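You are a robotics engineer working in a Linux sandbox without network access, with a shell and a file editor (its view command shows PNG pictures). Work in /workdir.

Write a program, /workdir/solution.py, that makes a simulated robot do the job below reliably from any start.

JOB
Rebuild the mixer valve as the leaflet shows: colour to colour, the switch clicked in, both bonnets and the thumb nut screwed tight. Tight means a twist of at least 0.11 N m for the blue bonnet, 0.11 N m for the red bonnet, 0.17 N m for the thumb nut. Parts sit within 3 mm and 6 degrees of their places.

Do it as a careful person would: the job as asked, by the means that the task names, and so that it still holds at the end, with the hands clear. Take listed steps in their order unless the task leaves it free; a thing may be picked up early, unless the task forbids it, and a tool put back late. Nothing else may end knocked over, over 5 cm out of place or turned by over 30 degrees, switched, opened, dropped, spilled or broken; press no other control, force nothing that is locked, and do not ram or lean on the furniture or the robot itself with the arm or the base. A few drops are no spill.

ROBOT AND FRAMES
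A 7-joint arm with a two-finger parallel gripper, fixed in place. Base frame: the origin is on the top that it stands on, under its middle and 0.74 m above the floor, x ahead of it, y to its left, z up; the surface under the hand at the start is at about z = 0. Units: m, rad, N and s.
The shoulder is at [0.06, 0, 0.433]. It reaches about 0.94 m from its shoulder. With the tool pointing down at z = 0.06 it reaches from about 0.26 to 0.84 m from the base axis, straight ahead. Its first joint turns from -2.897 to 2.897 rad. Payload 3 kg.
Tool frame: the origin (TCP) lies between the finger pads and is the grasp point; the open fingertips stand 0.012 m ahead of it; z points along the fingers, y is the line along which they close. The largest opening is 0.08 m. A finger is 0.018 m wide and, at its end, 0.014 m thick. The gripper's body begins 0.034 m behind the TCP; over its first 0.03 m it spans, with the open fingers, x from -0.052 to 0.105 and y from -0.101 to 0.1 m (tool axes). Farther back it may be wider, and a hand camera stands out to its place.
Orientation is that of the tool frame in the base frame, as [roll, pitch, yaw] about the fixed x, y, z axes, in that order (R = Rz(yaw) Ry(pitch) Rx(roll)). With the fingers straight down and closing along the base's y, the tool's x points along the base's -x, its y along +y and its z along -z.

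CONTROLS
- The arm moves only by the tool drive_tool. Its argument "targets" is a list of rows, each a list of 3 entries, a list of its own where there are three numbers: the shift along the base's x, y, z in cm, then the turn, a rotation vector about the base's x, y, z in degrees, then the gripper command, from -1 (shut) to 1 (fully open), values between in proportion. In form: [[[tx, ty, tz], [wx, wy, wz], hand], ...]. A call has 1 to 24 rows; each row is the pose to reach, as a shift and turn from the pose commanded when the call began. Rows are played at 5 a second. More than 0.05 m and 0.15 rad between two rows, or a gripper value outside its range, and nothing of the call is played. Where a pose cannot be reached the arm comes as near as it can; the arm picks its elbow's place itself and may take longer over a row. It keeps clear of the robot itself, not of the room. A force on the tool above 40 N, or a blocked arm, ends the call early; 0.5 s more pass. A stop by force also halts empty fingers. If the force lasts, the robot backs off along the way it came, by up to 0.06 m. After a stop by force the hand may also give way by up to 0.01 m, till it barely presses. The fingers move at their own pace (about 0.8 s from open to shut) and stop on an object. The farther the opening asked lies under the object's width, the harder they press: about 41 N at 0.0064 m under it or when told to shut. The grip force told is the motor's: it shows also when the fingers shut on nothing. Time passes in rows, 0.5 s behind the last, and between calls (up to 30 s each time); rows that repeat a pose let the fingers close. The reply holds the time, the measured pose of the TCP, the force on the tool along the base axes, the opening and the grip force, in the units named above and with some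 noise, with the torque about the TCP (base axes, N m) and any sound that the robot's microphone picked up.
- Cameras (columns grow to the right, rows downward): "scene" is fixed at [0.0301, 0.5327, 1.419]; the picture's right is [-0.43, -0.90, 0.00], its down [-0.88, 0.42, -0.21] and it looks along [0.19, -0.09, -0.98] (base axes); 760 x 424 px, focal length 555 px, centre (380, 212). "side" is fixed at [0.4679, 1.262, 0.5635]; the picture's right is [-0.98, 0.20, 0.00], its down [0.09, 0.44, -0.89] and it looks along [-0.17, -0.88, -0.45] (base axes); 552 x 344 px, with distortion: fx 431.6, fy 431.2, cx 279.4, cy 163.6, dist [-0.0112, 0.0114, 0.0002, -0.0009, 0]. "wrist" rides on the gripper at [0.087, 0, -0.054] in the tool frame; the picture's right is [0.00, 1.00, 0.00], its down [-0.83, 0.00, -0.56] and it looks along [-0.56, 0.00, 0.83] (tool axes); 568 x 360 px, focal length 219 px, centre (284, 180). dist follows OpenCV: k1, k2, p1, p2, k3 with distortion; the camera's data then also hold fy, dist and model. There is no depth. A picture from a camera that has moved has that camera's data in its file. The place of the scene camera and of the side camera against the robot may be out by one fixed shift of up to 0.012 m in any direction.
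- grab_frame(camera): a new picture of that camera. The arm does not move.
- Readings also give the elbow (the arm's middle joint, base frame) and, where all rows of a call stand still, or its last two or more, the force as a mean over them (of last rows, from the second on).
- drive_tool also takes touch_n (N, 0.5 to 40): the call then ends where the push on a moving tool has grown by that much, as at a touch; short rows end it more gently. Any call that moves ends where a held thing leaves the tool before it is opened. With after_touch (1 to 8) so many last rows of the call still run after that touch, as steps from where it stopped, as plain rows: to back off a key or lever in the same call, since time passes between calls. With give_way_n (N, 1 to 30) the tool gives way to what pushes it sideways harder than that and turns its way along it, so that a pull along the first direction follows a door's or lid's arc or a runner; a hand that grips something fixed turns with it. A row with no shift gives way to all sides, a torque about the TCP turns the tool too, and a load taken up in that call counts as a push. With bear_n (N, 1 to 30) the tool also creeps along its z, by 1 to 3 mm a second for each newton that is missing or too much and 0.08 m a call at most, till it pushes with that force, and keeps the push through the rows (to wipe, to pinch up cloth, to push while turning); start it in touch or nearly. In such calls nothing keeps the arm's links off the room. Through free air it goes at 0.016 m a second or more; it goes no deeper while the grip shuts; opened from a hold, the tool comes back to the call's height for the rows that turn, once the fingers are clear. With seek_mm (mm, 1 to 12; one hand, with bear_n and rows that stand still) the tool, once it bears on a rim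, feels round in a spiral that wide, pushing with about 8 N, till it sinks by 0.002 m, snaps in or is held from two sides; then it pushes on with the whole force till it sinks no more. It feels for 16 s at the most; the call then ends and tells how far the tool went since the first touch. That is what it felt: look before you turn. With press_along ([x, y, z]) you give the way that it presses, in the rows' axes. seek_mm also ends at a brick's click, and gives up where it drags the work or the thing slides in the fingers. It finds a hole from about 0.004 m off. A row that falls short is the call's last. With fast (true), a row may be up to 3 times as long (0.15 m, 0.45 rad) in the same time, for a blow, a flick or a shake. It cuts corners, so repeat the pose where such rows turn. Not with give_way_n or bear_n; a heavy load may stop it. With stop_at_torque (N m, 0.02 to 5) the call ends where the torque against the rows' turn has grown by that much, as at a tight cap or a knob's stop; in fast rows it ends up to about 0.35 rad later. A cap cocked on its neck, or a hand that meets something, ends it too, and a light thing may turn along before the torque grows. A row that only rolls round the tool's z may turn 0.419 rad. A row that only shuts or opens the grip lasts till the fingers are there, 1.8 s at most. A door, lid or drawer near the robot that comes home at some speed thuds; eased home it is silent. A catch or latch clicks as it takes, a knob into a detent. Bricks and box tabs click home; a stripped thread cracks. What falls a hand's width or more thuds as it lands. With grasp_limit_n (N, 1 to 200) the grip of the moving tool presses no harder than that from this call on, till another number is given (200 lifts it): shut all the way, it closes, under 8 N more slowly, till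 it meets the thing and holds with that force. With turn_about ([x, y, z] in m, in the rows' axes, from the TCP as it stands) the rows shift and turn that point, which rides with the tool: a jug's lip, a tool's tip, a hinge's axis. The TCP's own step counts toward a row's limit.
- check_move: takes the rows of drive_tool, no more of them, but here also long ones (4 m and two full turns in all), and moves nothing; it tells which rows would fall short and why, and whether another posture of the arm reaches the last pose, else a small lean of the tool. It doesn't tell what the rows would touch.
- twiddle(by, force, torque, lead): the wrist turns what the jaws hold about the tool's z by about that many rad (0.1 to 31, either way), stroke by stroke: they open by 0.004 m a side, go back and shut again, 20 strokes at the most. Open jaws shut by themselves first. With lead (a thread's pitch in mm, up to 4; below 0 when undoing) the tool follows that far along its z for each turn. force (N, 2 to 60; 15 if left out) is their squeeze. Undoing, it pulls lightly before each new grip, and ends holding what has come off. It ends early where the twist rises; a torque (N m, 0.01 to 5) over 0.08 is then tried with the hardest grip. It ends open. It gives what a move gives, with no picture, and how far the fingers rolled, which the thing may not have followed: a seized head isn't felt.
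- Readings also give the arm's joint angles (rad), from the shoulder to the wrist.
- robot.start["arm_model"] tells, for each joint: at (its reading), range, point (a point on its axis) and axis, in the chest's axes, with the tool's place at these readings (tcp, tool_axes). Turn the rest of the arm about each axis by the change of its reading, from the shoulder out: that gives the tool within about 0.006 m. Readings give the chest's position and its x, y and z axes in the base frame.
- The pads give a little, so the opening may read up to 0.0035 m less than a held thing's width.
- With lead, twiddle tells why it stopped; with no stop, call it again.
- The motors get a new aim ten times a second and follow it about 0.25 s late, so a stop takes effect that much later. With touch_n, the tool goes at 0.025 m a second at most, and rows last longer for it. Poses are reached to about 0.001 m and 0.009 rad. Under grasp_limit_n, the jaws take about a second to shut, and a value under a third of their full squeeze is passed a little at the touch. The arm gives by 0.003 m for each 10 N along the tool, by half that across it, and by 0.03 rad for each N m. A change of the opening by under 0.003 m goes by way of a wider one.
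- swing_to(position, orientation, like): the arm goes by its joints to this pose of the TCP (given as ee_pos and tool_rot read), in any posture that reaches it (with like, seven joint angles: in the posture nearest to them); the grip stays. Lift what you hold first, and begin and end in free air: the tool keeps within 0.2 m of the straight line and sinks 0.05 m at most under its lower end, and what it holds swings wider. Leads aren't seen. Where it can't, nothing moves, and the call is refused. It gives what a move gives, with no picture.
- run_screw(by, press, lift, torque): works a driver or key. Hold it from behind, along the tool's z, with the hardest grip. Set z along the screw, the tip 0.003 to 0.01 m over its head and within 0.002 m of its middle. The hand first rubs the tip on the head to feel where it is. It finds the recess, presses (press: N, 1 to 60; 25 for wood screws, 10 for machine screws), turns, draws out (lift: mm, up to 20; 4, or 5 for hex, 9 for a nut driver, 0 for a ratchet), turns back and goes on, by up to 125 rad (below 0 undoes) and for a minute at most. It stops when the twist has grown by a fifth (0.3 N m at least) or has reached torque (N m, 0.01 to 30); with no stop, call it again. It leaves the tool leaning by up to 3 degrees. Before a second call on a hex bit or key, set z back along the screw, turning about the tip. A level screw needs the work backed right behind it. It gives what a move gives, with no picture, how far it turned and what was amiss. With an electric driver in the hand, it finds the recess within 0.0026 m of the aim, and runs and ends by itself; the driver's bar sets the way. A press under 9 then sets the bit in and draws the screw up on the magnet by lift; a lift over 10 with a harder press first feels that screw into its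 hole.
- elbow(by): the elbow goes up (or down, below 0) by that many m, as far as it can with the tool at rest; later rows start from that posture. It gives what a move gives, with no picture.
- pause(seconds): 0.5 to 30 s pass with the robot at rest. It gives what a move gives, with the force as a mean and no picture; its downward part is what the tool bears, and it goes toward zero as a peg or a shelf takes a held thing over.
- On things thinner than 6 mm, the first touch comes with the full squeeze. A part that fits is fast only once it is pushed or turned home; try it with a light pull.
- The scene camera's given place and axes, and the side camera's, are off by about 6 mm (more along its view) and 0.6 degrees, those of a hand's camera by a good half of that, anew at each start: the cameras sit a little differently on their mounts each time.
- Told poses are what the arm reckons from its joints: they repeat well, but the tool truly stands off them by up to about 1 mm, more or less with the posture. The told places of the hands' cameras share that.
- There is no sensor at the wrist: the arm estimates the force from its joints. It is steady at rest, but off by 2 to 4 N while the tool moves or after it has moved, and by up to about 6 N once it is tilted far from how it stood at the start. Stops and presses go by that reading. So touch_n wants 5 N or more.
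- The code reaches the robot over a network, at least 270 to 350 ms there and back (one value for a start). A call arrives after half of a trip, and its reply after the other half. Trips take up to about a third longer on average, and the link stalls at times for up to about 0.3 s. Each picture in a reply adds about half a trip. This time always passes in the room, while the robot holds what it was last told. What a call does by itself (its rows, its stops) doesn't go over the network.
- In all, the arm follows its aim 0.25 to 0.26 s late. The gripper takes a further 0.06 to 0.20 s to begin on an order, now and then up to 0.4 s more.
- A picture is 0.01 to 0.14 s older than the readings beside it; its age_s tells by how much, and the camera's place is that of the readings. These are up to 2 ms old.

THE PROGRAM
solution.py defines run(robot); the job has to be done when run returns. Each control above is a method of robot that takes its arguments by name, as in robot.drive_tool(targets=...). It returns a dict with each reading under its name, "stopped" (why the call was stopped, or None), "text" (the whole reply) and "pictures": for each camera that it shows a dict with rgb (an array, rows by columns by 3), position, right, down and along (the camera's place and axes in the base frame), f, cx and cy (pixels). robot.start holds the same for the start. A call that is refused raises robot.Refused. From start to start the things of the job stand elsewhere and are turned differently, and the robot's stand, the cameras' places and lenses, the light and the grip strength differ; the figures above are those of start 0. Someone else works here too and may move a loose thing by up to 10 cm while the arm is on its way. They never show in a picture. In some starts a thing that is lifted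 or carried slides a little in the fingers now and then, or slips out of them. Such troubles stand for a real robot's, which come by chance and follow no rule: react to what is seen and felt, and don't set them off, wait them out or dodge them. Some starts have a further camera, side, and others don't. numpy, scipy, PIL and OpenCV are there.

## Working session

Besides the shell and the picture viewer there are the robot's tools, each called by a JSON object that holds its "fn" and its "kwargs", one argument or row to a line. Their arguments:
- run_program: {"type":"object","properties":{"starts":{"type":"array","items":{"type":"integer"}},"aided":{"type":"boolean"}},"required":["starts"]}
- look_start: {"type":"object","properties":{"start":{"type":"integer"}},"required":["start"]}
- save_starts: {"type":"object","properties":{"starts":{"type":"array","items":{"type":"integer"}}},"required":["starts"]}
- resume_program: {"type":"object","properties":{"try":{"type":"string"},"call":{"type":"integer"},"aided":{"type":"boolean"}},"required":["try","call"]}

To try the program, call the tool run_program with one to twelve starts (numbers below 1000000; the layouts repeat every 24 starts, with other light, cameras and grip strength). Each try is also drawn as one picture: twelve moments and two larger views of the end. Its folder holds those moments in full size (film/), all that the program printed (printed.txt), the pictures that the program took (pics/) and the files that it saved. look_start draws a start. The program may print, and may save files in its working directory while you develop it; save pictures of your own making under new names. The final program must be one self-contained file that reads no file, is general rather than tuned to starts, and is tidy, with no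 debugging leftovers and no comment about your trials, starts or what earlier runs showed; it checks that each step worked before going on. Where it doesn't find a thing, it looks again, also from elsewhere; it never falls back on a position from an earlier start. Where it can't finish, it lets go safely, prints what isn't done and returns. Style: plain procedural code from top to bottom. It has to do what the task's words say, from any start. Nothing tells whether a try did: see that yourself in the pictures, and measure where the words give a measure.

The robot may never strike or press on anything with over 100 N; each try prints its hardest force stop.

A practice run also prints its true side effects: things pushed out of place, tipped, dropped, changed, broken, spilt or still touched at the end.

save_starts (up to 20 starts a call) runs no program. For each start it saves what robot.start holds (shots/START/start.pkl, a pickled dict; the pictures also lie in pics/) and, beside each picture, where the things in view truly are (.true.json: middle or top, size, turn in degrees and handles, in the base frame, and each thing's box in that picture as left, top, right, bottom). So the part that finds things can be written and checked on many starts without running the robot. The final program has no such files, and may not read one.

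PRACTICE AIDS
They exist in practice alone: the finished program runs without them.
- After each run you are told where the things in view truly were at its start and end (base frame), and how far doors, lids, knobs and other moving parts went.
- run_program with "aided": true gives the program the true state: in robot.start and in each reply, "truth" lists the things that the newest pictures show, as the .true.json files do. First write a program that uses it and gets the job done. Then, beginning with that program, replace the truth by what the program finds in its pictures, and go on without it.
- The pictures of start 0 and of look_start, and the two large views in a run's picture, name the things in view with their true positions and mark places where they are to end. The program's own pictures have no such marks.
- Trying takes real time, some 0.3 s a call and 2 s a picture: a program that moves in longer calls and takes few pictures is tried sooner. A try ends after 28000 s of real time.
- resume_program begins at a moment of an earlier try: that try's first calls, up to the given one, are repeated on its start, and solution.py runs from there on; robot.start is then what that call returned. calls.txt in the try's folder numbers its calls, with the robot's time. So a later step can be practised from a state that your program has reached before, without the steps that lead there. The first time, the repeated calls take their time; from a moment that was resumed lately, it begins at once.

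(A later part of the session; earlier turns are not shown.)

```bash
cd /workdir && cat src/3_see.py src/4_room.py
```

```text
# ---------------------------------------------------------------- pictures

MOUNT = np.array([[0, -0.8269, -0.5623, 86.6], [1, 0, 0, 0], [0, -0.5623, 0.8269, -53.6], [0, 0, 0, 1]])
LEVER = 100.0  # turns enter the fits in hundredths of a radian, which moves things about as much as 1 mm


def edge_map(rgb, grain):
    """For each pixel the doubled angle of the edge there, as a vector of length 0 (no edge) to 1 (a clear one)."""
    gx, gy = (cv2.Sobel(rgb, -1, *axis) / 8 for axis in ((1, 0), (0, 1)))
    energy = (gx * gx + gy * gy).sum(2) + (2.5 * grain) ** 2 + (0.09 * np.minimum(rgb.mean(2), 140)) ** 2
    return cv2.GaussianBlur(np.dstack([(gx * gx - gy * gy).sum(2), 2 * (gx * gy).sum(2)]) / energy[..., None], (0, 0), 0.6)


def make_view(picture, on_hand=True):
    told = pose(*np.array(picture["position"]) * 1000)
    told[:3, :3] = Rotation.from_matrix(np.c_[picture["right"], picture["down"], picture["along"]]).as_matrix()
    rgb = cv2.GaussianBlur(np.asarray(picture["rgb"], np.float32), (0, 0), 0.5)
    grain = np.median(np.linalg.norm(rgb[:, 2:] - rgb[:, :-2], axis=2)) / 2
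    return SimpleNamespace(rgb=rgb, edges=edge_map(rgb, grain), unknown=np.ones_like(rgb[..., 0]), grain=grain, on_hand=on_hand,
                           told=told, tool=told @ inverse(MOUNT), width=W.width,
                           f=picture["f"], centre=np.array([picture["cx"], picture["cy"]]) - 0.5)


def look():
    """Take a picture with the hand camera, whose told place is the steadiest measure of the tool's."""
    reply = W.robot.grab_frame(camera="wrist")
    W.view = make_view(reply["pictures"]["wrist"])
    W.tool = W.aim = W.view.tool
    W.bias = 0.6 * W.bias + 0.4 * (W.tool - read_pose(W.reply))[:3, 3]
    W.view.read = read_pose(W.reply)  # DEV
    if hasattr(W.robot, "saw"):  # DEV
        W.robot.saw(W, reply)  # DEV
    return W.view


def camera_of(view):
    return view.told @ W.mount_error if view.on_hand else view.told


def project(view, points, frame=np.eye(4)):
    """Pixels of points that are given in some frame."""
    q = carry(inverse(camera_of(view)) @ frame, points)
    return q[..., :2] / np.maximum(q[..., 2:], 1.0) * view.f + view.centre


def on_level(view, pixels, z):
    camera = camera_of(view)
    pixels = np.atleast_2d(pixels)
    rays = np.c_[(pixels - view.centre) / view.f, np.ones(len(pixels))] @ camera[:3, :3].T
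    return camera[:3, 3] + rays * (z - camera[2, 3]) / np.minimum(rays[:, 2:], -1e-3)


def in_picture(view, pixels, border=3):
    height, width = view.rgb.shape[:2]
    return (pixels >= border).all(-1) & (pixels < np.array([width, height]) - border - 1).all(-1)


def sample(image, pixels, how=cv2.INTER_LINEAR):
    """Image values at a two-dimensional array of pixels; 0 outside."""
    pixels = np.ascontiguousarray(pixels, np.float32)
    return np.concatenate([cv2.remap(image, pixels[i:i + 30000], None, how) for i in range(0, len(pixels), 30000)])


def out_of_sight(view, points, things):
    """Which points of the room are behind the fingers or behind one of the things."""
    eye = camera_of(view)[:3, 3]
    hidden = ~in_picture(view, project(view, points))
    screens = [(thing.shape, thing.pose, 0.12) for thing in things if overlaps(thing, points, eye)]
    for shape, T, skip in screens + [(finger_shape(view.width), view.tool, -0.5)] * view.on_hand:
        back = inverse(T)
        hidden |= hidden_by(shape, carry(back, points), carry(back, eye), skip)
    return hidden


def overlaps(thing, points, eye):
    """Whether a thing may stand between the eye and the points."""
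    lo, hi = bounds(thing)
    share = np.clip((hi[2] - points[:, 2]) / (eye[2] - points[:, 2]), 0, 1)[:, None]
    swept = np.vstack([points, points + (eye - points) * share])
    return bool((swept > lo).any(0).all() and (swept < hi).any(0).all())


def colours(view):
    """Maps from 0 to 1 of how red, blue, pale and bench-green each pixel is."""
    r, g, b = (view.rgb[..., k] for k in range(3))
    top = view.rgb.max(2) + 12
    pale = np.clip((view.rgb.min(2) / top - 0.5) * 6, 0, 1) * np.clip((r / (g + 1) - 0.85) * 10, 0, 1)
    return SimpleNamespace(red=np.clip((r - g) / top * 5 - 1.2, 0, 1), blue=np.clip(((b - r) * 0.5 + (b - g)) / top * 4 - 0.8, 0, 1),
                           pale=pale * np.clip(top / np.percentile(top, 98) * 4 - 1.2, 0, 1),
                           green=np.clip((g - r) / top * 8, 0, 1) * (g > b * 0.9))


# ---------------------------------------------------------------- fitting shapes to edges

def seen_edges(view, shape, T, things, step, screens=()):
    """The edge points of a shape at a pose that a view shows, and the directions across them in the picture."""
    eye = carry(inverse(T), camera_of(view)[:3, 3])
    points, tangents = edges_of(shape, eye, step)
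    keep = ~hidden_by(list(shape) + list(screens), points, eye)
    keep[keep] = ~out_of_sight(view, carry(T, points[keep]), things)
    points, tangents = points[keep], tangents[keep]
    along = unit(project(view, points + tangents * 0.1, T) - project(view, points, T) + 1e-9)
    return points, along[:, ::-1] * [-1, 1]


def contrast_across(view, pixels, normals, reach):
    """Offsets across the edges, and the change of colour at each offset."""
    offsets = np.arange(-reach - 1, reach + 1.01, 0.25)
    line = pixels[:, None] + normals[:, None] * offsets[:, None]
    aside = (normals[:, ::-1] * [-0.8, 0.8])[:, None]
    profile = sum(sample(view.rgb, line + k * aside, cv2.INTER_CUBIC) for k in (-1, 0, 1)) / 3
    return offsets[2:-2], np.linalg.norm(profile[:, 4:] - profile[:, :-4], axis=2)


def find_edges(view, pixels, normals, reach):
    """The nearest clear edge across each pixel, and how sure it is (0 to 1)."""
    offsets, change = contrast_across(view, pixels, normals, reach)
    peaks = change[:, 1:-1] * ((change[:, 1:-1] >= change[:, 2:]) & (change[:, 1:-1] > change[:, :-2]))
    sure = peaks ** 2 / (peaks ** 2 + (4 * view.grain) ** 2)
    best = (sure * peaks ** 0.3 * np.exp(-0.5 * (offsets[1:-1] / reach) ** 2)).argmax(1)
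    rows = np.arange(len(pixels))
    a, b, c = (change[rows, best + k] for k in range(3))
    found = offsets[best + 1] + 0.125 * np.clip((a - c) / np.minimum(a - 2 * b + c, -1e-6), -1, 1)
    return pixels + normals * found[:, None], sure[rows, best]


def fit(views, shape, place, spread, things, reaches=(3, 2, 1.3, 1), step=1.5, screens=(), first=None):
    """Adjust numbers, each about 0 within its spread, till place(numbers, view) lays the shape on the edges.

    Returns the numbers and the share of the shape's outline that the pictures bear out.
    """
    x = np.zeros(len(spread)) if first is None else np.array(first, float)
    prior, match = np.diag(0.6 / np.square(spread)), 0.0
    for reach in reaches:
        found = []
        for view in views:
            points, normals = seen_edges(view, shape, place(x, view), things, step, screens)
            if len(points) > 5:
                found.append((view, points, normals, *find_edges(view, project(view, points, place(x, view)), normals, reach)))
        if not found:
            return x, 0.0

        def misfit(y):
            return np.concatenate([((project(v, p, place(y, v)) - e) * n).sum(1) for v, p, n, e, _ in found])

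        sure = np.concatenate([f[4] for f in found])
        error = misfit(x)
        J = np.stack([(misfit(x + 0.01 * e) - error) / 0.01 for e in np.eye(len(x))], 1)
        for _ in range(3):
            weight = sure / (1 + (error / (0.35 * reach)) ** 2)
            change = -np.linalg.solve(J.T @ (J * weight[:, None]) + prior, J.T @ (weight * error) + prior @ x)
            x, error = x + change, error + J @ change
        match = float(np.mean(sure * np.exp(-0.5 * (error / 0.6) ** 2)))
    return x, match


def nudge(x, which):
    """The small motion whose numbers (0 to 2 shifts, 3 to 5 turns) are those named in which."""
    six = np.zeros(6)
    six[list(which)] = x
    return motion(six / [1, 1, 1, LEVER, LEVER, LEVER])


# ---------------------------------------------------------------- finding the valve and the leaflet

def spot_valve(view, around, half):
    """The best place for the body's four coloured rings in a picture, and a score from 0 to 1."""
    cell = 2.0
    ticks = np.arange(-half, half, cell)
    grid = np.stack(np.meshgrid(ticks + around[0], ticks + around[1], [DECK + 3]), -1)[:, :, 0]
    pixels, tint = project(view, grid), colours(view)
    r = np.hypot(*np.mgrid[-11:12, -11:12]) * cell
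    maps = {}
    for colour, (part, inner, outer) in itertools.product(("red", "blue"), (("ring", 8, 14), ("neck", 14, 19))):
        band, core = (r >= inner) & (r <= outer), r < inner - 3
        maps[colour, part] = cv2.filter2D(sample(getattr(tint, colour), pixels), -1, band / band.sum() - 0.3 * core / core.sum())
    pale = cv2.blur(sample(tint.pale, pixels), (5, 5))
    ring = maps["red", "ring"]
    rows, columns = np.nonzero((ring > 0.15) & (ring > cv2.dilate(ring, np.ones((7, 7))) - 0.15))
    if not len(rows):
        return np.eye(4), 0.0
    yaws = np.radians(np.arange(0, 360, 1.5))
    c, s = np.cos(yaws), np.sin(yaws)

    def at(image, x, y):
        dx, dy = (x - RING["red"][0]) / cell, y / cell
        return np.maximum(sample(image, np.stack([columns[:, None] + c * dx - s * dy, rows[:, None] + s * dx + c * dy], -1)), 0)

    score = np.mean([at(pale, x, y) for x, y in ((20, -100), (20, -115), (0, -27), (25, -27), (-22, -73))], 0) + 0.05
    for colour in RING:
        score = score * at(maps[colour, "ring"], *RING[colour]) * at(maps[colour, "neck"], *NECK[colour])
    i, k = np.unravel_index(score.argmax(), score.shape)
    return pose(*grid[rows[i], columns[i], :2], DECK, yaws[k]) @ pose(-RING["red"][0]), float(score.max() ** 0.2)


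def leaflet_pose(x, y, yaw):
    return pose(x, y, 0, yaw) @ motion([0, 0, 0, -LEAFLET_LEAN, 0, 0])


def spot_leaflet(views):
    """The place at which the leaflet's rim is palest against what lies round it."""
    across, up = np.linspace(-1, 1, 9) * (LEAFLET_HALF - 20), np.linspace(20, LEAFLET_HEIGHT - 20, 6)
    rim = np.array([(x, 0, z) for x in across for z in (0, LEAFLET_HEIGHT)] + [(k * LEAFLET_HALF, 0, z) for k in (-1, 1) for z in up])
    outward = np.array([(0, 0, k) for _ in across for k in (-1, 1)] + [(k, 0, 0) for k in (-1, 1) for _ in up])
    pales = [cv2.blur(colours(view).pale, (3, 3)) for view in views]
    best, score = np.r_[W.valve.pose[:2, 3], yaw_of(W.valve.pose)], 0.0
    for half, cell, half_turn, turn in ((420, 24, 1.0, 0.1), (36, 8, 0.15, 0.03), (10, 2.5, 0.04, 0.01)):
        ticks = np.arange(-half, half + 1, cell)
        shifts = np.stack(np.meshgrid(ticks + best[0], ticks + best[1], [0]), -1).reshape(-1, 1, 3)
        found = []
        for yaw in best[2] + np.arange(-half_turn, half_turn + 1e-6, turn):
            inside, outside = (carry(leaflet_pose(0, 0, yaw), rim + k * outward * cell * 1.2) + shifts for k in (-1, 1))
            total = 0
            for view, pale in zip(views, pales):
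                a, b = project(view, inside), project(view, outside)
                total = total + ((sample(pale, a) - sample(pale, b)) * in_picture(view, a) * in_picture(view, b)).mean(1)
            found.append((total.max() / len(views), *shifts[total.argmax(), 0, :2], yaw))
        score, *best = max(found)
    return leaflet_pose(*best), score


def aim(point, yaw, lean, distance, ray=(0.0, -0.15)):
    """The tool pose from which the hand camera has a point at that distance, along a ray of its picture."""
    T = hand_pose((0, 0, 0), yaw, lean)
    return shifted(T, point - carry(T @ MOUNT, unit(np.r_[ray, 1]) * distance))


def look_from(choices):
    """Take a picture from the first of the poses that the arm can get to."""
    Q, reached = postures(choices)
    free = clearance(choices, Q, hand_points(W.opening), all_things()) > 15
    for T, q in zip(np.array(choices)[reached & free], Q[reached & free]):
        try:
            travel(T, q)
        except NoWay:
            continue
        return look()
    raise NoWay("no place to look from")


def place_leaflet(views):
    T, score = spot_leaflet(views)
    if score < 0.06:
        return False
    behind = carry(inverse(W.valve.pose) @ T, skin(LEAFLET, 1e4))[:, 1].max() + 30
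    W.leaflet = make_thing("leaflet", LEAFLET, T, 6)
    W.fixtures = [W.valve, W.leaflet, make_thing("wall", [box(-900, 900, behind, behind + 300, -90, 900)], W.valve.pose, 5)]
    return True


def bench_tint(view):
    logs = np.log(view.rgb[colours(view).green > 0.7] + 4)
    return np.median(logs[:, [0, 2]] - logs[:, 1:2], 0)


def look_down_on_valve():
    """A picture from above that shows the body where it is thought to be, or None; glare may spoil any one picture."""
    middle, facing = carry(W.valve.pose, [0, -60, 0]), yaw_of(W.valve.pose) - np.pi / 2
    for ray in ((0, -0.45), (0.4, -0.25), (-0.4, -0.25)):
        view = look_from([aim(middle, facing + turn, 0.1, 330, ray) for turn in (0, 0.5, -0.5, 1, -1)])
        T, score = spot_valve(view, middle, 160)
        if score > 0.3:
            W.valve.pose, W.bench_tint = T, bench_tint(view)
            return view
    return None


def find_valve():
    """Find the body and the leaflet roughly, in the start's pictures or else by looking round from high up."""
    views = [make_view(picture, name == "wrist") for name, picture in W.robot.start["pictures"].items()]
    for heading in (0.0, 0.8, -0.8, 1.6, -1.6, 0.0):
        T, score = max((spot_valve(view, (400, 0), 750) for view in views), key=lambda found: found[1])
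        if score > 0.25:
            W.valve = make_thing("valve", VALVE, T)
            W.fixtures = [W.valve]
            place_leaflet(views)
            if (view := look_down_on_valve()) and place_leaflet([view, views[0]]):
                return view
        above = W.shoulder * [1, 1, 0] + carry(pose(yaw=heading), [420, 0, 400])
        views = [look_from([hand_pose(above, heading + np.pi, 0.4)]),
                 make_view(W.robot.grab_frame(camera="scene")["pictures"]["scene"], False)]
    raise DeadEnd("the valve body and its leaflet are not to be seen")


def measure_valve():
    """Look at the body from all round, to learn its exact place and how the hand camera truly sits."""
    views = [find_valve()]
    middle = carry(W.valve.pose, [0, -60, 0])
    for turn, lean, distance, ray in ((-1.6, 0, 185, (0.3, -0.2)), (-1.2, 0.5, 190, (-0.25, -0.1)), (0, 0, 180, (-0.3, -0.2)),
                                      (1.5, 0, 175, (0, -0.1)), (2.1, 0.45, 200, (0.2, 0)), (3.0, 0, 185, (0.1, -0.3))):
        yaw = bearing(middle) + np.pi + turn
        views.append(look_from([aim(middle, yaw, lean * k, distance + more, ray) for k, more in ((1, 0), (1, 30), (0.5, 50), (0, 90))]))
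    W.valve_views = views[1:]
    calibrate(W.valve_views)
    return views


def calibrate(views):
    """Settle the body's pose and the camera's mounting together, on pictures from different sides."""
    def place(x, view):
        camera = camera_of(view)
        return camera @ inverse(nudge(x[4:], range(6))) @ inverse(camera) @ W.valve.pose @ nudge(x[:4], (0, 1, 2, 5))

    marks = np.array([(*at, 3) for at in (*RING.values(), *NECK.values())])
    spotted = [project(view, marks, spot_valve(view, carry(W.valve.pose, [0, -60, 0]), 130)[0]) for view in views]
    spread = np.array([10, 10, 1, 5, 3, 3, 5, 0.5, 0.5, 0.5])
    first = least_squares(lambda x: np.r_[np.ravel([project(v, marks, place(x, v)) for v in views]) - np.ravel(spotted), x / spread],
                          np.zeros(10), loss="soft_l1").x
    x, match = fit(views, VALVE_MARKS + VALVE_BLOCK, place, spread, [], (3, 2, 1.5, 1, 1), 2.0, VALVE_STUD, first)
    W.valve.pose = W.valve.pose @ nudge(x[:4], (0, 1, 2, 5))
    W.mount_error = W.mount_error @ nudge(x[4:], range(6))
    dev("valve", W.valve.pose[:3, 3].round(2), np.degrees(yaw_of(W.valve.pose)).round(2), first[4:].round(2), x[4:].round(2), match)
    if match < 0.25:
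        raise Trouble("the valve body does not fit its pictures")
```

```bash
cd /workdir && cat src/5_survey.py
```

```text
# ---------------------------------------------------------------- finding the parts

def behind_leaflet(points, margin):
    x, y, _ = carry(inverse(W.leaflet.pose), points).T
    return (np.abs(x) < LEAFLET_HALF + margin) & (y > -margin)


def bench_cells(around, half_x, half_y, step):
    """Points of the bench, in a box along the valve's axes, at which a part may stand within reach."""
    grid = np.stack(np.meshgrid(np.arange(-half_x, half_x + 1, step), np.arange(-half_y, half_y + 1, step), [10]), -1)
    cells = carry(pose(*around[:2], 0, yaw_of(W.valve.pose)), grid.reshape(-1, 3))
    taken = behind_leaflet(cells, 13)
    for thing in W.stand[:1] + W.fixtures:
        taken |= distance_to(thing.shape, carry(inverse(thing.pose), cells)) < 7
    return cells[~taken & (span(cells) < 900)]


def valve_cells():
    """Points over the valve's top and over the bench round it."""
    top = np.unique(skin([box(-38, 38, -144, 22, 10, 10)], 4), axis=0)
    return np.vstack([carry(W.valve.pose, top), bench_cells(carry(W.valve.pose, [0, -60, 0]), 100, 130, 4)])


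def ground_under(point):
    """The height of what a part at that point rests on: the bench or the valve's top."""
    return DECK * (point[2] > DECK - 15)


def height_over_ground(shape, T):
    return carry(T, skin(shape, 3))[:, 2].min() - ground_under(T[:3, 3])


def worth(view, cells):
    """How well a view shows the cells, from 0 to 1."""
    camera = camera_of(view)
    depth = np.maximum(carry(inverse(camera), cells)[:, 2], 1)
    value = np.clip(view.f / depth * 3 - 1.3, 0, 1) * np.clip(unit(camera[:3, 3] - cells)[:, 2] * 5 - 2.4, 0, 1)
    value *= in_picture(view, project(view, cells), 18)
    value[value > 0] *= ~out_of_sight(view, cells[value > 0], W.stand + W.fixtures + W.fitted)
    return value


def survey(cells, times=2.0, distances=(280,), most=10):
    """Take pictures that together show each cell well, so many times over."""
    spots = [cells[0]]
    while (gaps := np.linalg.norm(cells[:, None] - spots, axis=2).min(1)).max() > 105:
        spots.append(cells[gaps.argmax()])
    T = np.array([aim(spot, bearing(spot) + np.pi + turn, lean, distance) for spot in spots + [cells.mean(0)] for distance in distances
                  for turn in (-1.6, -0.8, 0, 0.8, 1.6, 2.4, 3.2) for lean in (0.1, 0.55)])
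    Q, reached = postures(T)
    T, Q = T[reached], Q[reached]
    free = clearance(T, Q, hand_points(W.opening), all_things()) > 25
    free &= T[:, 2, 3] > 80
    T, Q = T[free], Q[free]
    shown = np.array([worth(SimpleNamespace(**{**vars(W.view), "tool": t, "told": t @ MOUNT}), cells) for t in T])
    wanted, chosen = np.full(len(cells), times), []
    while len(T) and len(chosen) < most:
        gain = np.minimum(shown, wanted) @ (0.3 + (wanted > times - 0.5))
        if gain.max() < 0.006 * len(cells) + 0.1:
            break
        chosen.append(gain.argmax())
        wanted = np.maximum(wanted - shown[chosen[-1]], 0)
        shown[np.linalg.norm((T @ MOUNT)[:, :3, 3] - (T[chosen[-1]] @ MOUNT)[:3, 3], axis=1) < 70] *= 0.1
    views = []
    while chosen:
        k = chosen.pop(np.abs((Q[chosen] - W.joints) * [2, 2, 1, 1, 1, 1, 1]).sum(1).argmin())
        try:
            travel(T[k], Q[k])
        except NoWay:
            continue
        views.append(look())
    return views


def busy_places(views, cells, most):
    """The places under the cells above which all the pictures show something, the clearest first."""
    levels = np.array([cells + UP * z for z in (-2, 7, 19)])
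    total, weights = np.zeros(levels.shape[:2]), np.full(levels.shape[:2], 0.15)
    for view in views:
        busy = np.maximum(np.linalg.norm(view.edges, axis=2), np.maximum(colours(view).red, colours(view).blue) * 0.6)
        busy = cv2.GaussianBlur(busy, (0, 0), 4 * view.f / camera_of(view)[2, 3])
        for k, points in enumerate(levels):
            weight = worth(view, points)
            total[k] += weight * np.log(0.01 + sample(busy, project(view, points)[:, None])[:, 0])
            weights[k] += weight
    score = ((total + 0.15 * np.log(0.01)) / weights).max(0)
    places = []
    while len(places) < most and score.max() > np.log(0.15):
        near = np.linalg.norm(cells - cells[score.argmax()], axis=1)
        places.append(cells[score.argmax()] - UP * 10)
        score[near < 20] = -9
    return places


def search(views, shape, poses, shifts, things):
    """Of the poses, each moved by each of the shifts, the one whose outline lies best on the pictures' edges."""
    best = (-1.0, poses[0])
    for T in poses:
        total, count = np.zeros(len(shifts)), 8
        for view in views:
            points, normals = seen_edges(view, shape, T, things, 3.0)
            if len(points):
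                middle = carry(T, points.mean(0))
                moves = (project(view, middle + shifts) - project(view, middle)).astype(np.float32)
                found = sample(view.edges, project(view, points, T).astype(np.float32) + moves[:, None])
                total += found.reshape(len(shifts), -1) @ np.c_[normals[:, 0] ** 2 - normals[:, 1] ** 2, 2 * normals.prod(1)].ravel()
                count += len(points)
        if total.max() / count > best[0]:
            best = (total.max() / count, shifted(T, shifts[total.argmax()]))
    return best


def outline_score(views, shape, T):
    """How well a shape's outline lies on the pictures' edges; stretches in front of known things count for less."""
    shares = [sample(view.unknown, project(view, skin(shape, 4), T)[None]).mean() for view in views]
    return search(views, shape, [T], np.zeros((1, 3)), W.fixtures + W.fitted)[0] / (0.35 + 0.65 * np.mean(shares or 1))


def disc_of_shifts(radius, step):
    ticks = np.arange(-int(radius / step), int(radius / step) + 1) * step
    grid = np.stack(np.meshgrid(ticks, ticks, [0]), -1).reshape(-1, 3)
    return grid[np.linalg.norm(grid, axis=1) <= radius]


def pixels_at(view, pixels):
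    return sample(view.rgb, np.clip(pixels, 0, np.array(view.rgb.shape[1::-1]) - 1)).reshape(-1, 3) + 4


def rings_round(view, shape, T, inner, outer):
    """Pixels on copies of a shape's outline in a picture, scaled from inner to outer."""
    corners = cv2.convexHull(project(view, skin(shape, 6), T).astype(np.float32))[:, 0]
    return corners.mean(0) + (corners - corners.mean(0)) * np.linspace(inner, outer, 6)[:, None, None]


def tint_of(view, shape, T):
    """A shape's red, blue and brightness against the bench's (logs), how hollow and how mottled its top looks,
    how unlike the bench its surroundings are, and how far they are from white."""
    inside, around = (pixels_at(view, rings_round(view, shape, T, *scales)) for scales in ((0.1, 0.8), (1.5, 2.2)))
    colour, bench, hollow, mottled = np.log(inside.mean(0)), np.log(np.median(around, 0)), 0.0, 0.0
    if is_round(shape) and stands(T):
        _, _, _, _, top, radius, _ = max(shape, key=lambda solid: solid[4])
        rings = [pixels_at(view, project(view, skin([rod(radius * k, top, top)], 1), T)[None]) for k in (0.2, 0.45, 0.7, 0.85)]
        hollow, mottled = np.log(rings[-1].mean() / rings[0].mean()), np.log(np.vstack(rings[:-1])).mean(1).std()
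    return np.r_[colour[[0, 2]] - colour[1] - W.bench_tint, (colour - bench).mean(), hollow, mottled,
                 np.linalg.norm(bench[[0, 2]] - bench[1] - W.bench_tint), np.log(259) - bench.mean()]


def doubt(views, name, T):
    """How unlike the named part the pictures look at that pose; under SURE it is taken to be there."""
    _, tint, slack, outline = LOOKS[name]
    shape, (mottle, leeway) = shape_of(name), MOTTLES.get(name, (0, np.inf))
    *seen, headroom = np.mean([tint_of(view, shape, T) for view in views], 0)
    off = (seen - np.array([*tint[:2], min(tint[2], 0.8 * headroom), tint[3], mottle, 0.03])) / (*slack, leeway, 0.05)
    off[:4] *= min(0.4 + headroom, 1)  # in glare all colours fade
    if not stands(T):  # other faces of it are in the light
        off *= (0.6, 0.6, 0.5, 0, 0, 1)
    if ground_under(T[:3, 3]):  # its surroundings are not the bench
        off *= (0.7, 0.7, 0, 1, 1, 0)
    return off @ off + (10 * max(1 - outline_score(views, shape, T) / outline, 0)) ** 2


def settle(views, shape, T, reaches=(2.5, 1.5, 1), rise=0.4):
    """Fit a part that rests on the bench more exactly."""
    def place(x, view=None):
        return pose(*x[:3]) @ T @ motion(np.r_[0, 0, 0, T[2, :3] * x[3] / LEVER])

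    x, match = fit(views, shape, place, [3, 3, rise, 10], W.fixtures + W.fitted, reaches)
    return place(x), match


def best_views(views, point, most=4):
    values = np.array([worth(view, np.array([[*point[:2], ground_under(point) + 15]]))[0] for view in views])
    return [views[k] for k in np.argsort(-values)[:most] if values[k] > 0.1]


def mark_contrast(views, name, T):
    """How much paler (a log) the pictures show a part's pale patch than its dark one."""
    contrasts = []
    for view in views:
        eye, levels = carry(inverse(T), camera_of(view)[:3, 3]), []
        for patch in MARKS.get(name, ()):
            points = skin(patch, 1)
            points = points[~hidden_by(shape_of(name), points, eye) & ~out_of_sight(view, carry(T, points), W.fixtures)]
            if len(points):
                levels.append(np.log(pixels_at(view, project(view, points, T)[None]).mean()))
        contrasts += [levels[0] - levels[1]] if len(levels) == 2 else []
    return sum(contrasts) / (len(contrasts) + 0.5)


def search_near(views, shape, place, rest):
    """The best score and pose for a shape that rests in a given way near a place."""
    yaws = np.arange(0, 6.2, 0.26) if lies(rest) else [0] if is_round(shape) else np.arange(0, 3.1, 0.26)
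    shifts = disc_of_shifts(min(np.abs(carry(rest, skin(shape, 1e4))[:, :2]).max(), 20) + 6, 2)
    return search(views[:3], shape, [pose(*place, yaw) @ rest for yaw in yaws], shifts, [])


def propped(views, shape, T):
    """The pose of a part that may lean on something, if that fits the pictures clearly better than a level one."""
    middle = pose(*carry(T, [0, 0, height_of(shape) / 2]))

    def place(x, view=None):
        return middle @ nudge(x, range(6)) @ inverse(middle) @ T

    leaning = place(fit(views, shape, place, [3, 3, 3, 20, 20, 10], W.fixtures + W.fitted, (5, 4, 3, 2.5, 1.5, 1))[0])
    return leaning if outline_score(views, shape, leaning) > outline_score(views, shape, T) + 0.05 else T


def search_fallen(views, name, place):
    """The likeliest pose near a place for a part that may have come to rest on any side."""
    shape = shape_of(name)
    found = [search_near(views, shape, place, rest) for rest in rests_of(shape) if rest[2, 2] > -0.5 or name not in EITHER_END_UP]
    poses = [T for score, T in found if score > 0.75 * max(score for score, _ in found) - 0.01]
    poses = [settle(views, shape, T)[0] for T in poses + [turned_round(shape, T) for T in poses if lies(T)]]
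    T = max(poses, key=lambda T: (outline_score(views, shape, T) + 0.3 * mark_contrast(views, name, T)
                                  - 0.04 * height_over_ground(shape, T) ** 2))
    return propped(views, shape, T) if ground_under(place) else T


def blank_out(views, things):
    """Take the fingers and known things out of the pictures' edges, so that no other part is seen in them."""
    for view in views:
        known = np.zeros(view.rgb.shape[:2], np.uint8)
        for shape, T in [(thing.shape, thing.pose) for thing in things] + [(finger_shape(view.width), view.tool)] * view.on_hand:
            for solid in shape:
                points = carry(T, skin([solid], 10))
                points = points[carry(inverse(camera_of(view)), points)[:, 2] > 20]
                if len(points):
                    cv2.fillConvexPoly(known, cv2.convexHull(project(view, points).round().astype(np.int32)), 1)
        keep_only(view, 1 - cv2.dilate(known, np.ones((5, 5), np.uint8)))


def keep_only(view, mask):
    view.unknown, view.edges = view.unknown * mask, view.edges * mask[..., None]


def changes_round_valve():
    """Take the pictures of the valve over again, and keep of each only what has changed since."""
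    views, patch = [], np.ones((3, 3), np.uint8)
    set_fingers(80)
    for old in W.valve_views:
        try:
            view = look_from([old.tool])
        except NoWay:
            continue
        pixels = np.dstack(np.indices(view.unknown.shape)[::-1])
        before = sample(old.rgb, project(old, on_level(view, pixels.reshape(-1, 2), DECK / 2)).reshape(pixels.shape))
        before *= np.median(view.rgb) / np.median(before)
        change = np.maximum(view.rgb - cv2.dilate(before, patch), cv2.erode(before, patch) - view.rgb).max(2)
        changed = cv2.blur(change.clip(0) / (before.mean(2) + 10 * view.grain), (3, 3)) > 0.1
        keep_only(view, cv2.dilate(changed.astype(np.uint8), patch, iterations=3))
        views.append(view)
    return views


def clutter(view, shape, T):
    """The share of a shape's surroundings that a picture shows as neither the bench nor a known thing."""
    ring = rings_round(view, shape, T, 1.3, 2.0)
    logs = np.log(pixels_at(view, ring))
    return np.mean((np.linalg.norm(logs[:, [0, 2]] - logs[:, 1:2] - W.bench_tint, axis=1) > 0.25) * sample(view.unknown, ring).ravel())


def suspicion(views, name, T):
    """Added doubt about a lost part where the fingers found nothing, where such an outline was from the start,
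    amid clutter, or not level with the bench."""
    shape = shape_of(name)
    before, now = (outline_score(shown, shape, T) for shown in (best_views(W.first_views, T[:3, 3]), views))
    more = 4 * sum(apart(T, tried) < 35 for tried in W.failed) + (7 * max(before, 0) / max(now, 0.1)) ** 2
    if ground_under(T[:3, 3]):  # on the valve it may rest on a ring or a socket
        return more + (height_over_ground(shape, T) / 3) ** 2
    return more + (np.mean([clutter(view, shape, T) for view in views]) / 0.08) ** 2 + (height_over_ground(shape, T) / 0.7) ** 2


def identify(views, place, names, fallen):
    """Guesses at what stands near a place, or has fallen there: (doubt, part)."""
    near, rough, guesses = best_views(views, place), [], []
    for name in names if near else ():
        T = search_fallen(near, name, place) if fallen else search_near(near, shape_of(name), place, np.eye(4))[1]
        rough.append((doubt(near, name, T), name, T))
    for unlike, name, T in sorted(rough, key=lambda guess: guess[0])[:3]:
        if unlike < 4 * SURE:
            part = make_thing(name, shape_of(name), settle(near, shape_of(name), T)[0])
            if shown := best_views(views, middle_of(part)):
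                unlike = doubt(shown, name, part.pose) + 5 * (len(shown) == 1)
                guesses.append((unlike + (suspicion(shown, name, part.pose) if fallen else 0), part))
    return guesses


def touches(thing, point, margin):
    return distance_to(thing.shape, carry(inverse(thing.pose), [point]))[0] < margin


def share_out(guesses, wanted):
    """For each wanted part a guess at a spot of its own, or (3 * SURE, None), with the least doubt in all."""
    spots = []
    for unlike, part in sorted(guesses, key=lambda guess: guess[0]):
        shared = [spot for first, spot in spots if touches(first, middle_of(part), 8) or touches(part, middle_of(first), 8)]
        if shared:
            shared[0].setdefault(part.name, (unlike, part))
        else:
            spots.append((part, {part.name: (unlike, part)}))
    table = [[spot.get(name, (3 * SURE, None)) for _, spot in spots + [(None, {})] * len(wanted)] for name in wanted]
    return [table[i][k] for i, k in zip(*linear_sum_assignment([[unlike for unlike, _ in row] for row in table]))]


def is_possible(part):
    hull, leeway = carry(part.pose, part.hull), 3 if ground_under(part.pose[:3, 3]) else 0.5
    return not (room_round(hull[None], [W.valve] + W.fitted)[0] < -leeway or behind_leaflet(hull, -6).any()
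                or any(touches(other, middle_of(part), 8) for other in W.loose))


def find_parts(views, cells, wanted, limit=SURE, fallen=False):
    """Add as many as can be found of the wanted parts (a list of names) to the loose ones; gives those still missing."""
    guesses = []
    for place in busy_places(views, cells, 90):
        known = W.loose + [part for unlike, part in guesses if unlike < SURE / 3 and part.name not in SLIGHT]
        if not any(touches(part, place + UP * 13, 7) for part in known):
            guesses += [guess for guess in identify(views, place, set(wanted), fallen) if is_possible(guess[1])]
    found = share_out(guesses, wanted)
    W.loose += [part for unlike, part in found if unlike < limit]
    W.guesses = guesses  # DEV
    for unlike, part in guesses:  # DEV
        part.unlike = unlike  # DEV
    return [name for name, (unlike, _) in zip(wanted, found) if unlike >= limit]


def open_bench(views, cells):
    """Those of the cells that the pictures show as plain bench, well away from its edges."""
    green, weights = np.zeros(len(cells)), np.full(len(cells), 0.05)
    for view in views:
        weight = worth(view, cells)
        green += weight * sample(colours(view).green, project(view, cells * [1, 1, 0])[:, None])[:, 0]
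        weights += weight
    covered = cells[green / weights < 0.5]
    beyond = covered[(cdist(covered, covered) < 40).sum(1) > 14]
    return cells[(cdist(cells, covered).min(1, initial=99) > 25) & (cdist(cells, beyond).min(1, initial=99) > 90)] * [1, 1, 0]


def find_all_parts(views):
    """Look over the bench for all the parts, again from nearer and farther afield while some are missing."""
    middle, W.loose, W.first_views = carry(W.valve.pose, [0, -70, 0]), [], list(views)
    wanted = [name for name in LOOKS for _ in range(LOOKS[name][0])]
    for half_x, half_y, distance, limit, afresh in ((420, 260, 280, SURE / 2, False), (450, 290, 215, SURE, False),
                                                    (560, 380, 250, SURE, True), (440, 260, 190, 2.5 * SURE, True)):
        if wanted:
            fresh = survey(bench_cells(middle, half_x, half_y, 30), distances=(distance,), most=22 if afresh else 14)
            W.first_views += fresh
            wanted = find_parts(fresh if afresh else W.first_views, bench_cells(middle, half_x, half_y, 4), wanted, limit)
            dev("survey", len(W.first_views), wanted, max((round(p.unlike, 1), p.name) for p in W.loose))
    if wanted:
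        raise DeadEnd(f"not to be seen: {', '.join(wanted)}")
    W.bench = open_bench(W.first_views, bench_cells(middle, 480, 350, 15))
    blank_out(W.first_views, W.loose)
```

```bash
cd /workdir && cat src/6_grasp.py; grep -n "dev(\|DEV" src/*.py | wc -l; python3 -c "import pyflakes" ; python3 -c "import pylint"; python3 -c "import black"
```

```text
# ---------------------------------------------------------------- choosing grasps

GAP = 5.0  # room beside each open finger on the way down
HOVER = 65.0
LEANS = (-0.54, 0.88)  # how far the hand can lean either way with its fingertips at the bench
STYLES = [(0, 0), (-0.3, 0), (0.3, 0), (-0.7, 0), (0.7, 0), (-0.5, -0.8), (0.5, 0.8)]  # see postures


def rate_poses(poses, ways, points, things, part=None, styles=(0.0, 0.0)):
    """Tool poses that are come to from HOVER along their ways, each with its room and ease, the easiest first.

    A part that is to be taken there must pass between the fingers, and have room to come out.
    """
    poses, ways = np.array(poses), np.array(ways)
    Q, reached = postures(poses, style=styles)
    index, room, slack = np.flatnonzero(reached), np.full(len(poses), 12.0), np.full(len(poses), 0.25)
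    for distance in (0, 12, 28, 45, HOVER):
        if not len(index):
            return []
        T = poses[index]
        T[:, :3, 3] += ways[index] * distance
        Q[index], reached = postures(T, Q[index])
        gaps = clearance(T, Q[index], points, things, 12.0)
        if part is not None:
            lifted = carry(part.pose, part.hull) + ways[index, None] * distance
            gaps = np.minimum(gaps, room_round(lifted, W.stand + things, enough=12.0) + 8 * (distance < 20))
            gaps = np.minimum(gaps, 4 * room_round(clouds(T, points), [part], enough=6.0) - 8)
        room[index] = np.minimum(room[index], gaps + distance / 30)
        slack[index] = np.minimum(slack[index], np.abs(Q[index, :, None] - W.joint_range).min((1, 2)))
        index = index[reached][np.argsort(-room[index[reached]])[:160]]
    ease = (np.minimum(room, 8) + 3 * np.minimum(room - 4, 0) + 12 * slack - 3 * np.arccos(np.clip(-poses[:, 2, 2], -1, 1))
            - 0.4 * np.abs(Q - W.joints).max(1) - 2 * np.abs(Q[:, 2]) - 2 * (np.abs(Q[:, 4]) > 1.8))
    return [SimpleNamespace(index=k, pose=poses[k], way=ways[k], room=room[k], ease=ease[k], joints=Q[k])
            for k in index[np.argsort(-ease[index])]]


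def upright_grasps(part):
    """Grasps straight from above, with which a standing part can be fitted."""
    height, width = HOLDS[kind_of(part.name)]
    yaws = np.arange(24) * np.pi / 12 if is_round(part.shape) else (0, np.pi)
    poses = [part.pose @ hand_pose((x, 0, height), yaw) for yaw in yaws for x in ((-11, 11) if part.name == "tile" else (0,))]
    plans = rate_poses(poses, [UP] * len(poses), hand_points(width + 2 * GAP), all_things(but=part), part)
    for plan in plans:
        plan.width, plan.opening, plan.rest = width, width + 2 * GAP, np.eye(4)
    return [plan for plan in plans if plan.room > 4 and plan.ease > 2]


def footing(part):
    """An upright frame under the middle of a resting part, and the part's size along its axes."""
    hull = carry(part.pose, part.hull)
    along = part.pose[:3, 2 if lies(part.pose) else 0]
    frame = pose(*(hull.min(0) + hull.max(0))[:2] / 2, hull[:, 2].min(), np.arctan2(along[1], along[0]))
    return frame, np.ptp(carry(inverse(frame), hull), axis=0)


def off_the_ground(T, part, up=UP):
    """The tool's pose, raised till the fingertips clear what the part rests on."""
    tips = carry(T, [(-9, 0, 12), (9, 0, 12)])
    room = 3.2 if ground_under(part.pose[:3, 3]) else 1.8
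    return shifted(T, up * max(0, (carry(part.pose, part.hull) @ up).min() + room - (tips @ up).min()))


def slanted_grip(part, frame, size, by_ends, numbers):
    """A grip on a part for numbers from -1 to 1: the tool's pose, its way out, and how poor a hold it is."""
    side, lean, roll, skew, along, aside, depth, steep = numbers[:8]
    yaw, reach = np.pi * (side > 0) + np.pi / 2 * by_ends + 0.5 * skew ** 3, 0 if by_ends else size[0] / 2 - 5
    if is_round(part.shape) and not lies(part.pose):
        yaw, reach = side * 4, 0
    level = max(min(size[2], HOLDS[kind_of(part.name)][0] + 2) - 7, 11) if stands(part.pose) else size[2] / 2 - 1
    T = frame @ hand_pose((along * reach, 0, level), yaw, lean) @ motion([0, 0, 0, 0.22 * roll ** 3, 0, 0])
    T = off_the_ground(T @ pose(5 * aside * stands(part.pose), 0, -4 - 4 * depth), part)
    poor = 3 * abs(roll) ** 3 + 3 * abs(skew) ** 3 + 1.5 * aside ** 2 + depth ** 2 + (along * reach / 20) ** 2 + by_ends
    return T, unit(UP * (1 + steep) - T[:3, 2] * (1 - steep)), poor


def slanted_grasps(part):
    """Grasps with which to take a part out of an awkward place, bred from random ones."""
    chance, found = np.random.default_rng(1), []
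    frame, size = footing(part)
    width = HOLDS[kind_of(part.name)][1] if stands(part.pose) else size[1]
    kinds = [(False, width, 2 * GAP), (True, size[0], 2 * GAP), (False, width, 4.5 * GAP)]
    for by_ends, across, more in kinds[:1 if is_round(part.shape) and not lies(part.pose) else 3]:
        numbers = chance.uniform(-1, 1, (2400, 10))
        for spread in (0.3, 0.2, 0.1, 0.05, 0) * bool(across < 60):
            poses, ways, poor = zip(*(slanted_grip(part, frame, size, by_ends, row) for row in numbers))
            plans = rate_poses(poses, ways, hand_points(across + more), all_things(but=part), part, numbers[:, 8:] ** 3)
            for plan in plans:
                plan.width, plan.opening, plan.rest = across, across + more, resting(part.shape, part.pose)
                plan.ease -= poor[plan.index]
            plans = sorted(plans, key=lambda plan: -plan.ease)[:20]
            if not plans:
                break
            found += plans
            best = numbers[[plan.index for plan in plans]]
            numbers = np.vstack([best, np.clip(chance.normal(np.repeat(best, 7, 0), spread), -1, 1)])
        if any(plan.room > 5.5 for plan in found):
            break
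    return sorted((plan for plan in found if plan.room > 1.5), key=lambda plan: -plan.ease)


def tipping_grasps(part):
    """Leaning grasps across a fallen part's middle; leaning the other way turns it a quarter turn toward upright."""
    (frame, size), choices, found = footing(part), [], []
    count = 12 if is_round(part.shape) and not lies(part.pose) else 4
    for k, lean in itertools.product(range(count), LEANS):
        T = frame @ hand_pose((0, 0, size[2] / 2), 2 * np.pi * k / count, lean) @ pose(0, 0, -9)
        turn = motion([0, 0, 0, *T[:3, 1] * -np.sign(lean) * np.pi / 2])
        if (width := size[1 - k % 2]) < 60:
            choices.append((off_the_ground(off_the_ground(T, part), part, turn[2, :3]), resting(part.shape, turn @ part.pose), width))
    for T, rest, width in choices:
        if rest[2, 2] > max(other[2, 2] for _, other, _ in choices) - 0.5:
            poses, ways = [T] * len(STYLES), [unit(UP - 2 * T[:3, 2])] * len(STYLES)
            for plan in rate_poses(poses, ways, hand_points(width + 2 * GAP), all_things(but=part), part, STYLES)[:1]:
                plan.width, plan.opening, plan.rest = width, width + 2 * GAP, rest
                found.append(plan)
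    return sorted((plan for plan in found if plan.room > 3), key=lambda plan: -plan.ease)


def useful_grasps(part):
    """Grasps with which a part can be fitted, or stood up if it has fallen."""
    if stands(part.pose):
        return upright_grasps(part)
    if part.name in EITHER_END_UP and not tipping_grasps(part):
        part.pose = turned_round(part.shape, part.pose)
    return tipping_grasps(part)


def any_grasps(part):
    return useful_grasps(part) or slanted_grasps(part)


39Traceback (most recent call last):
  File "<string>", line 1, in <module>
    import pyflakes
ModuleNotFoundError: No module named 'pyflakes'
Traceback (most recent call last):
  File "<string>", line 1, in <module>
    import pylint
ModuleNotFoundError: No module named 'pylint'
Traceback (most recent call last):
  File "<string>", line 1, in <module>
    import black
ModuleNotFoundError: No module named 'black'
```

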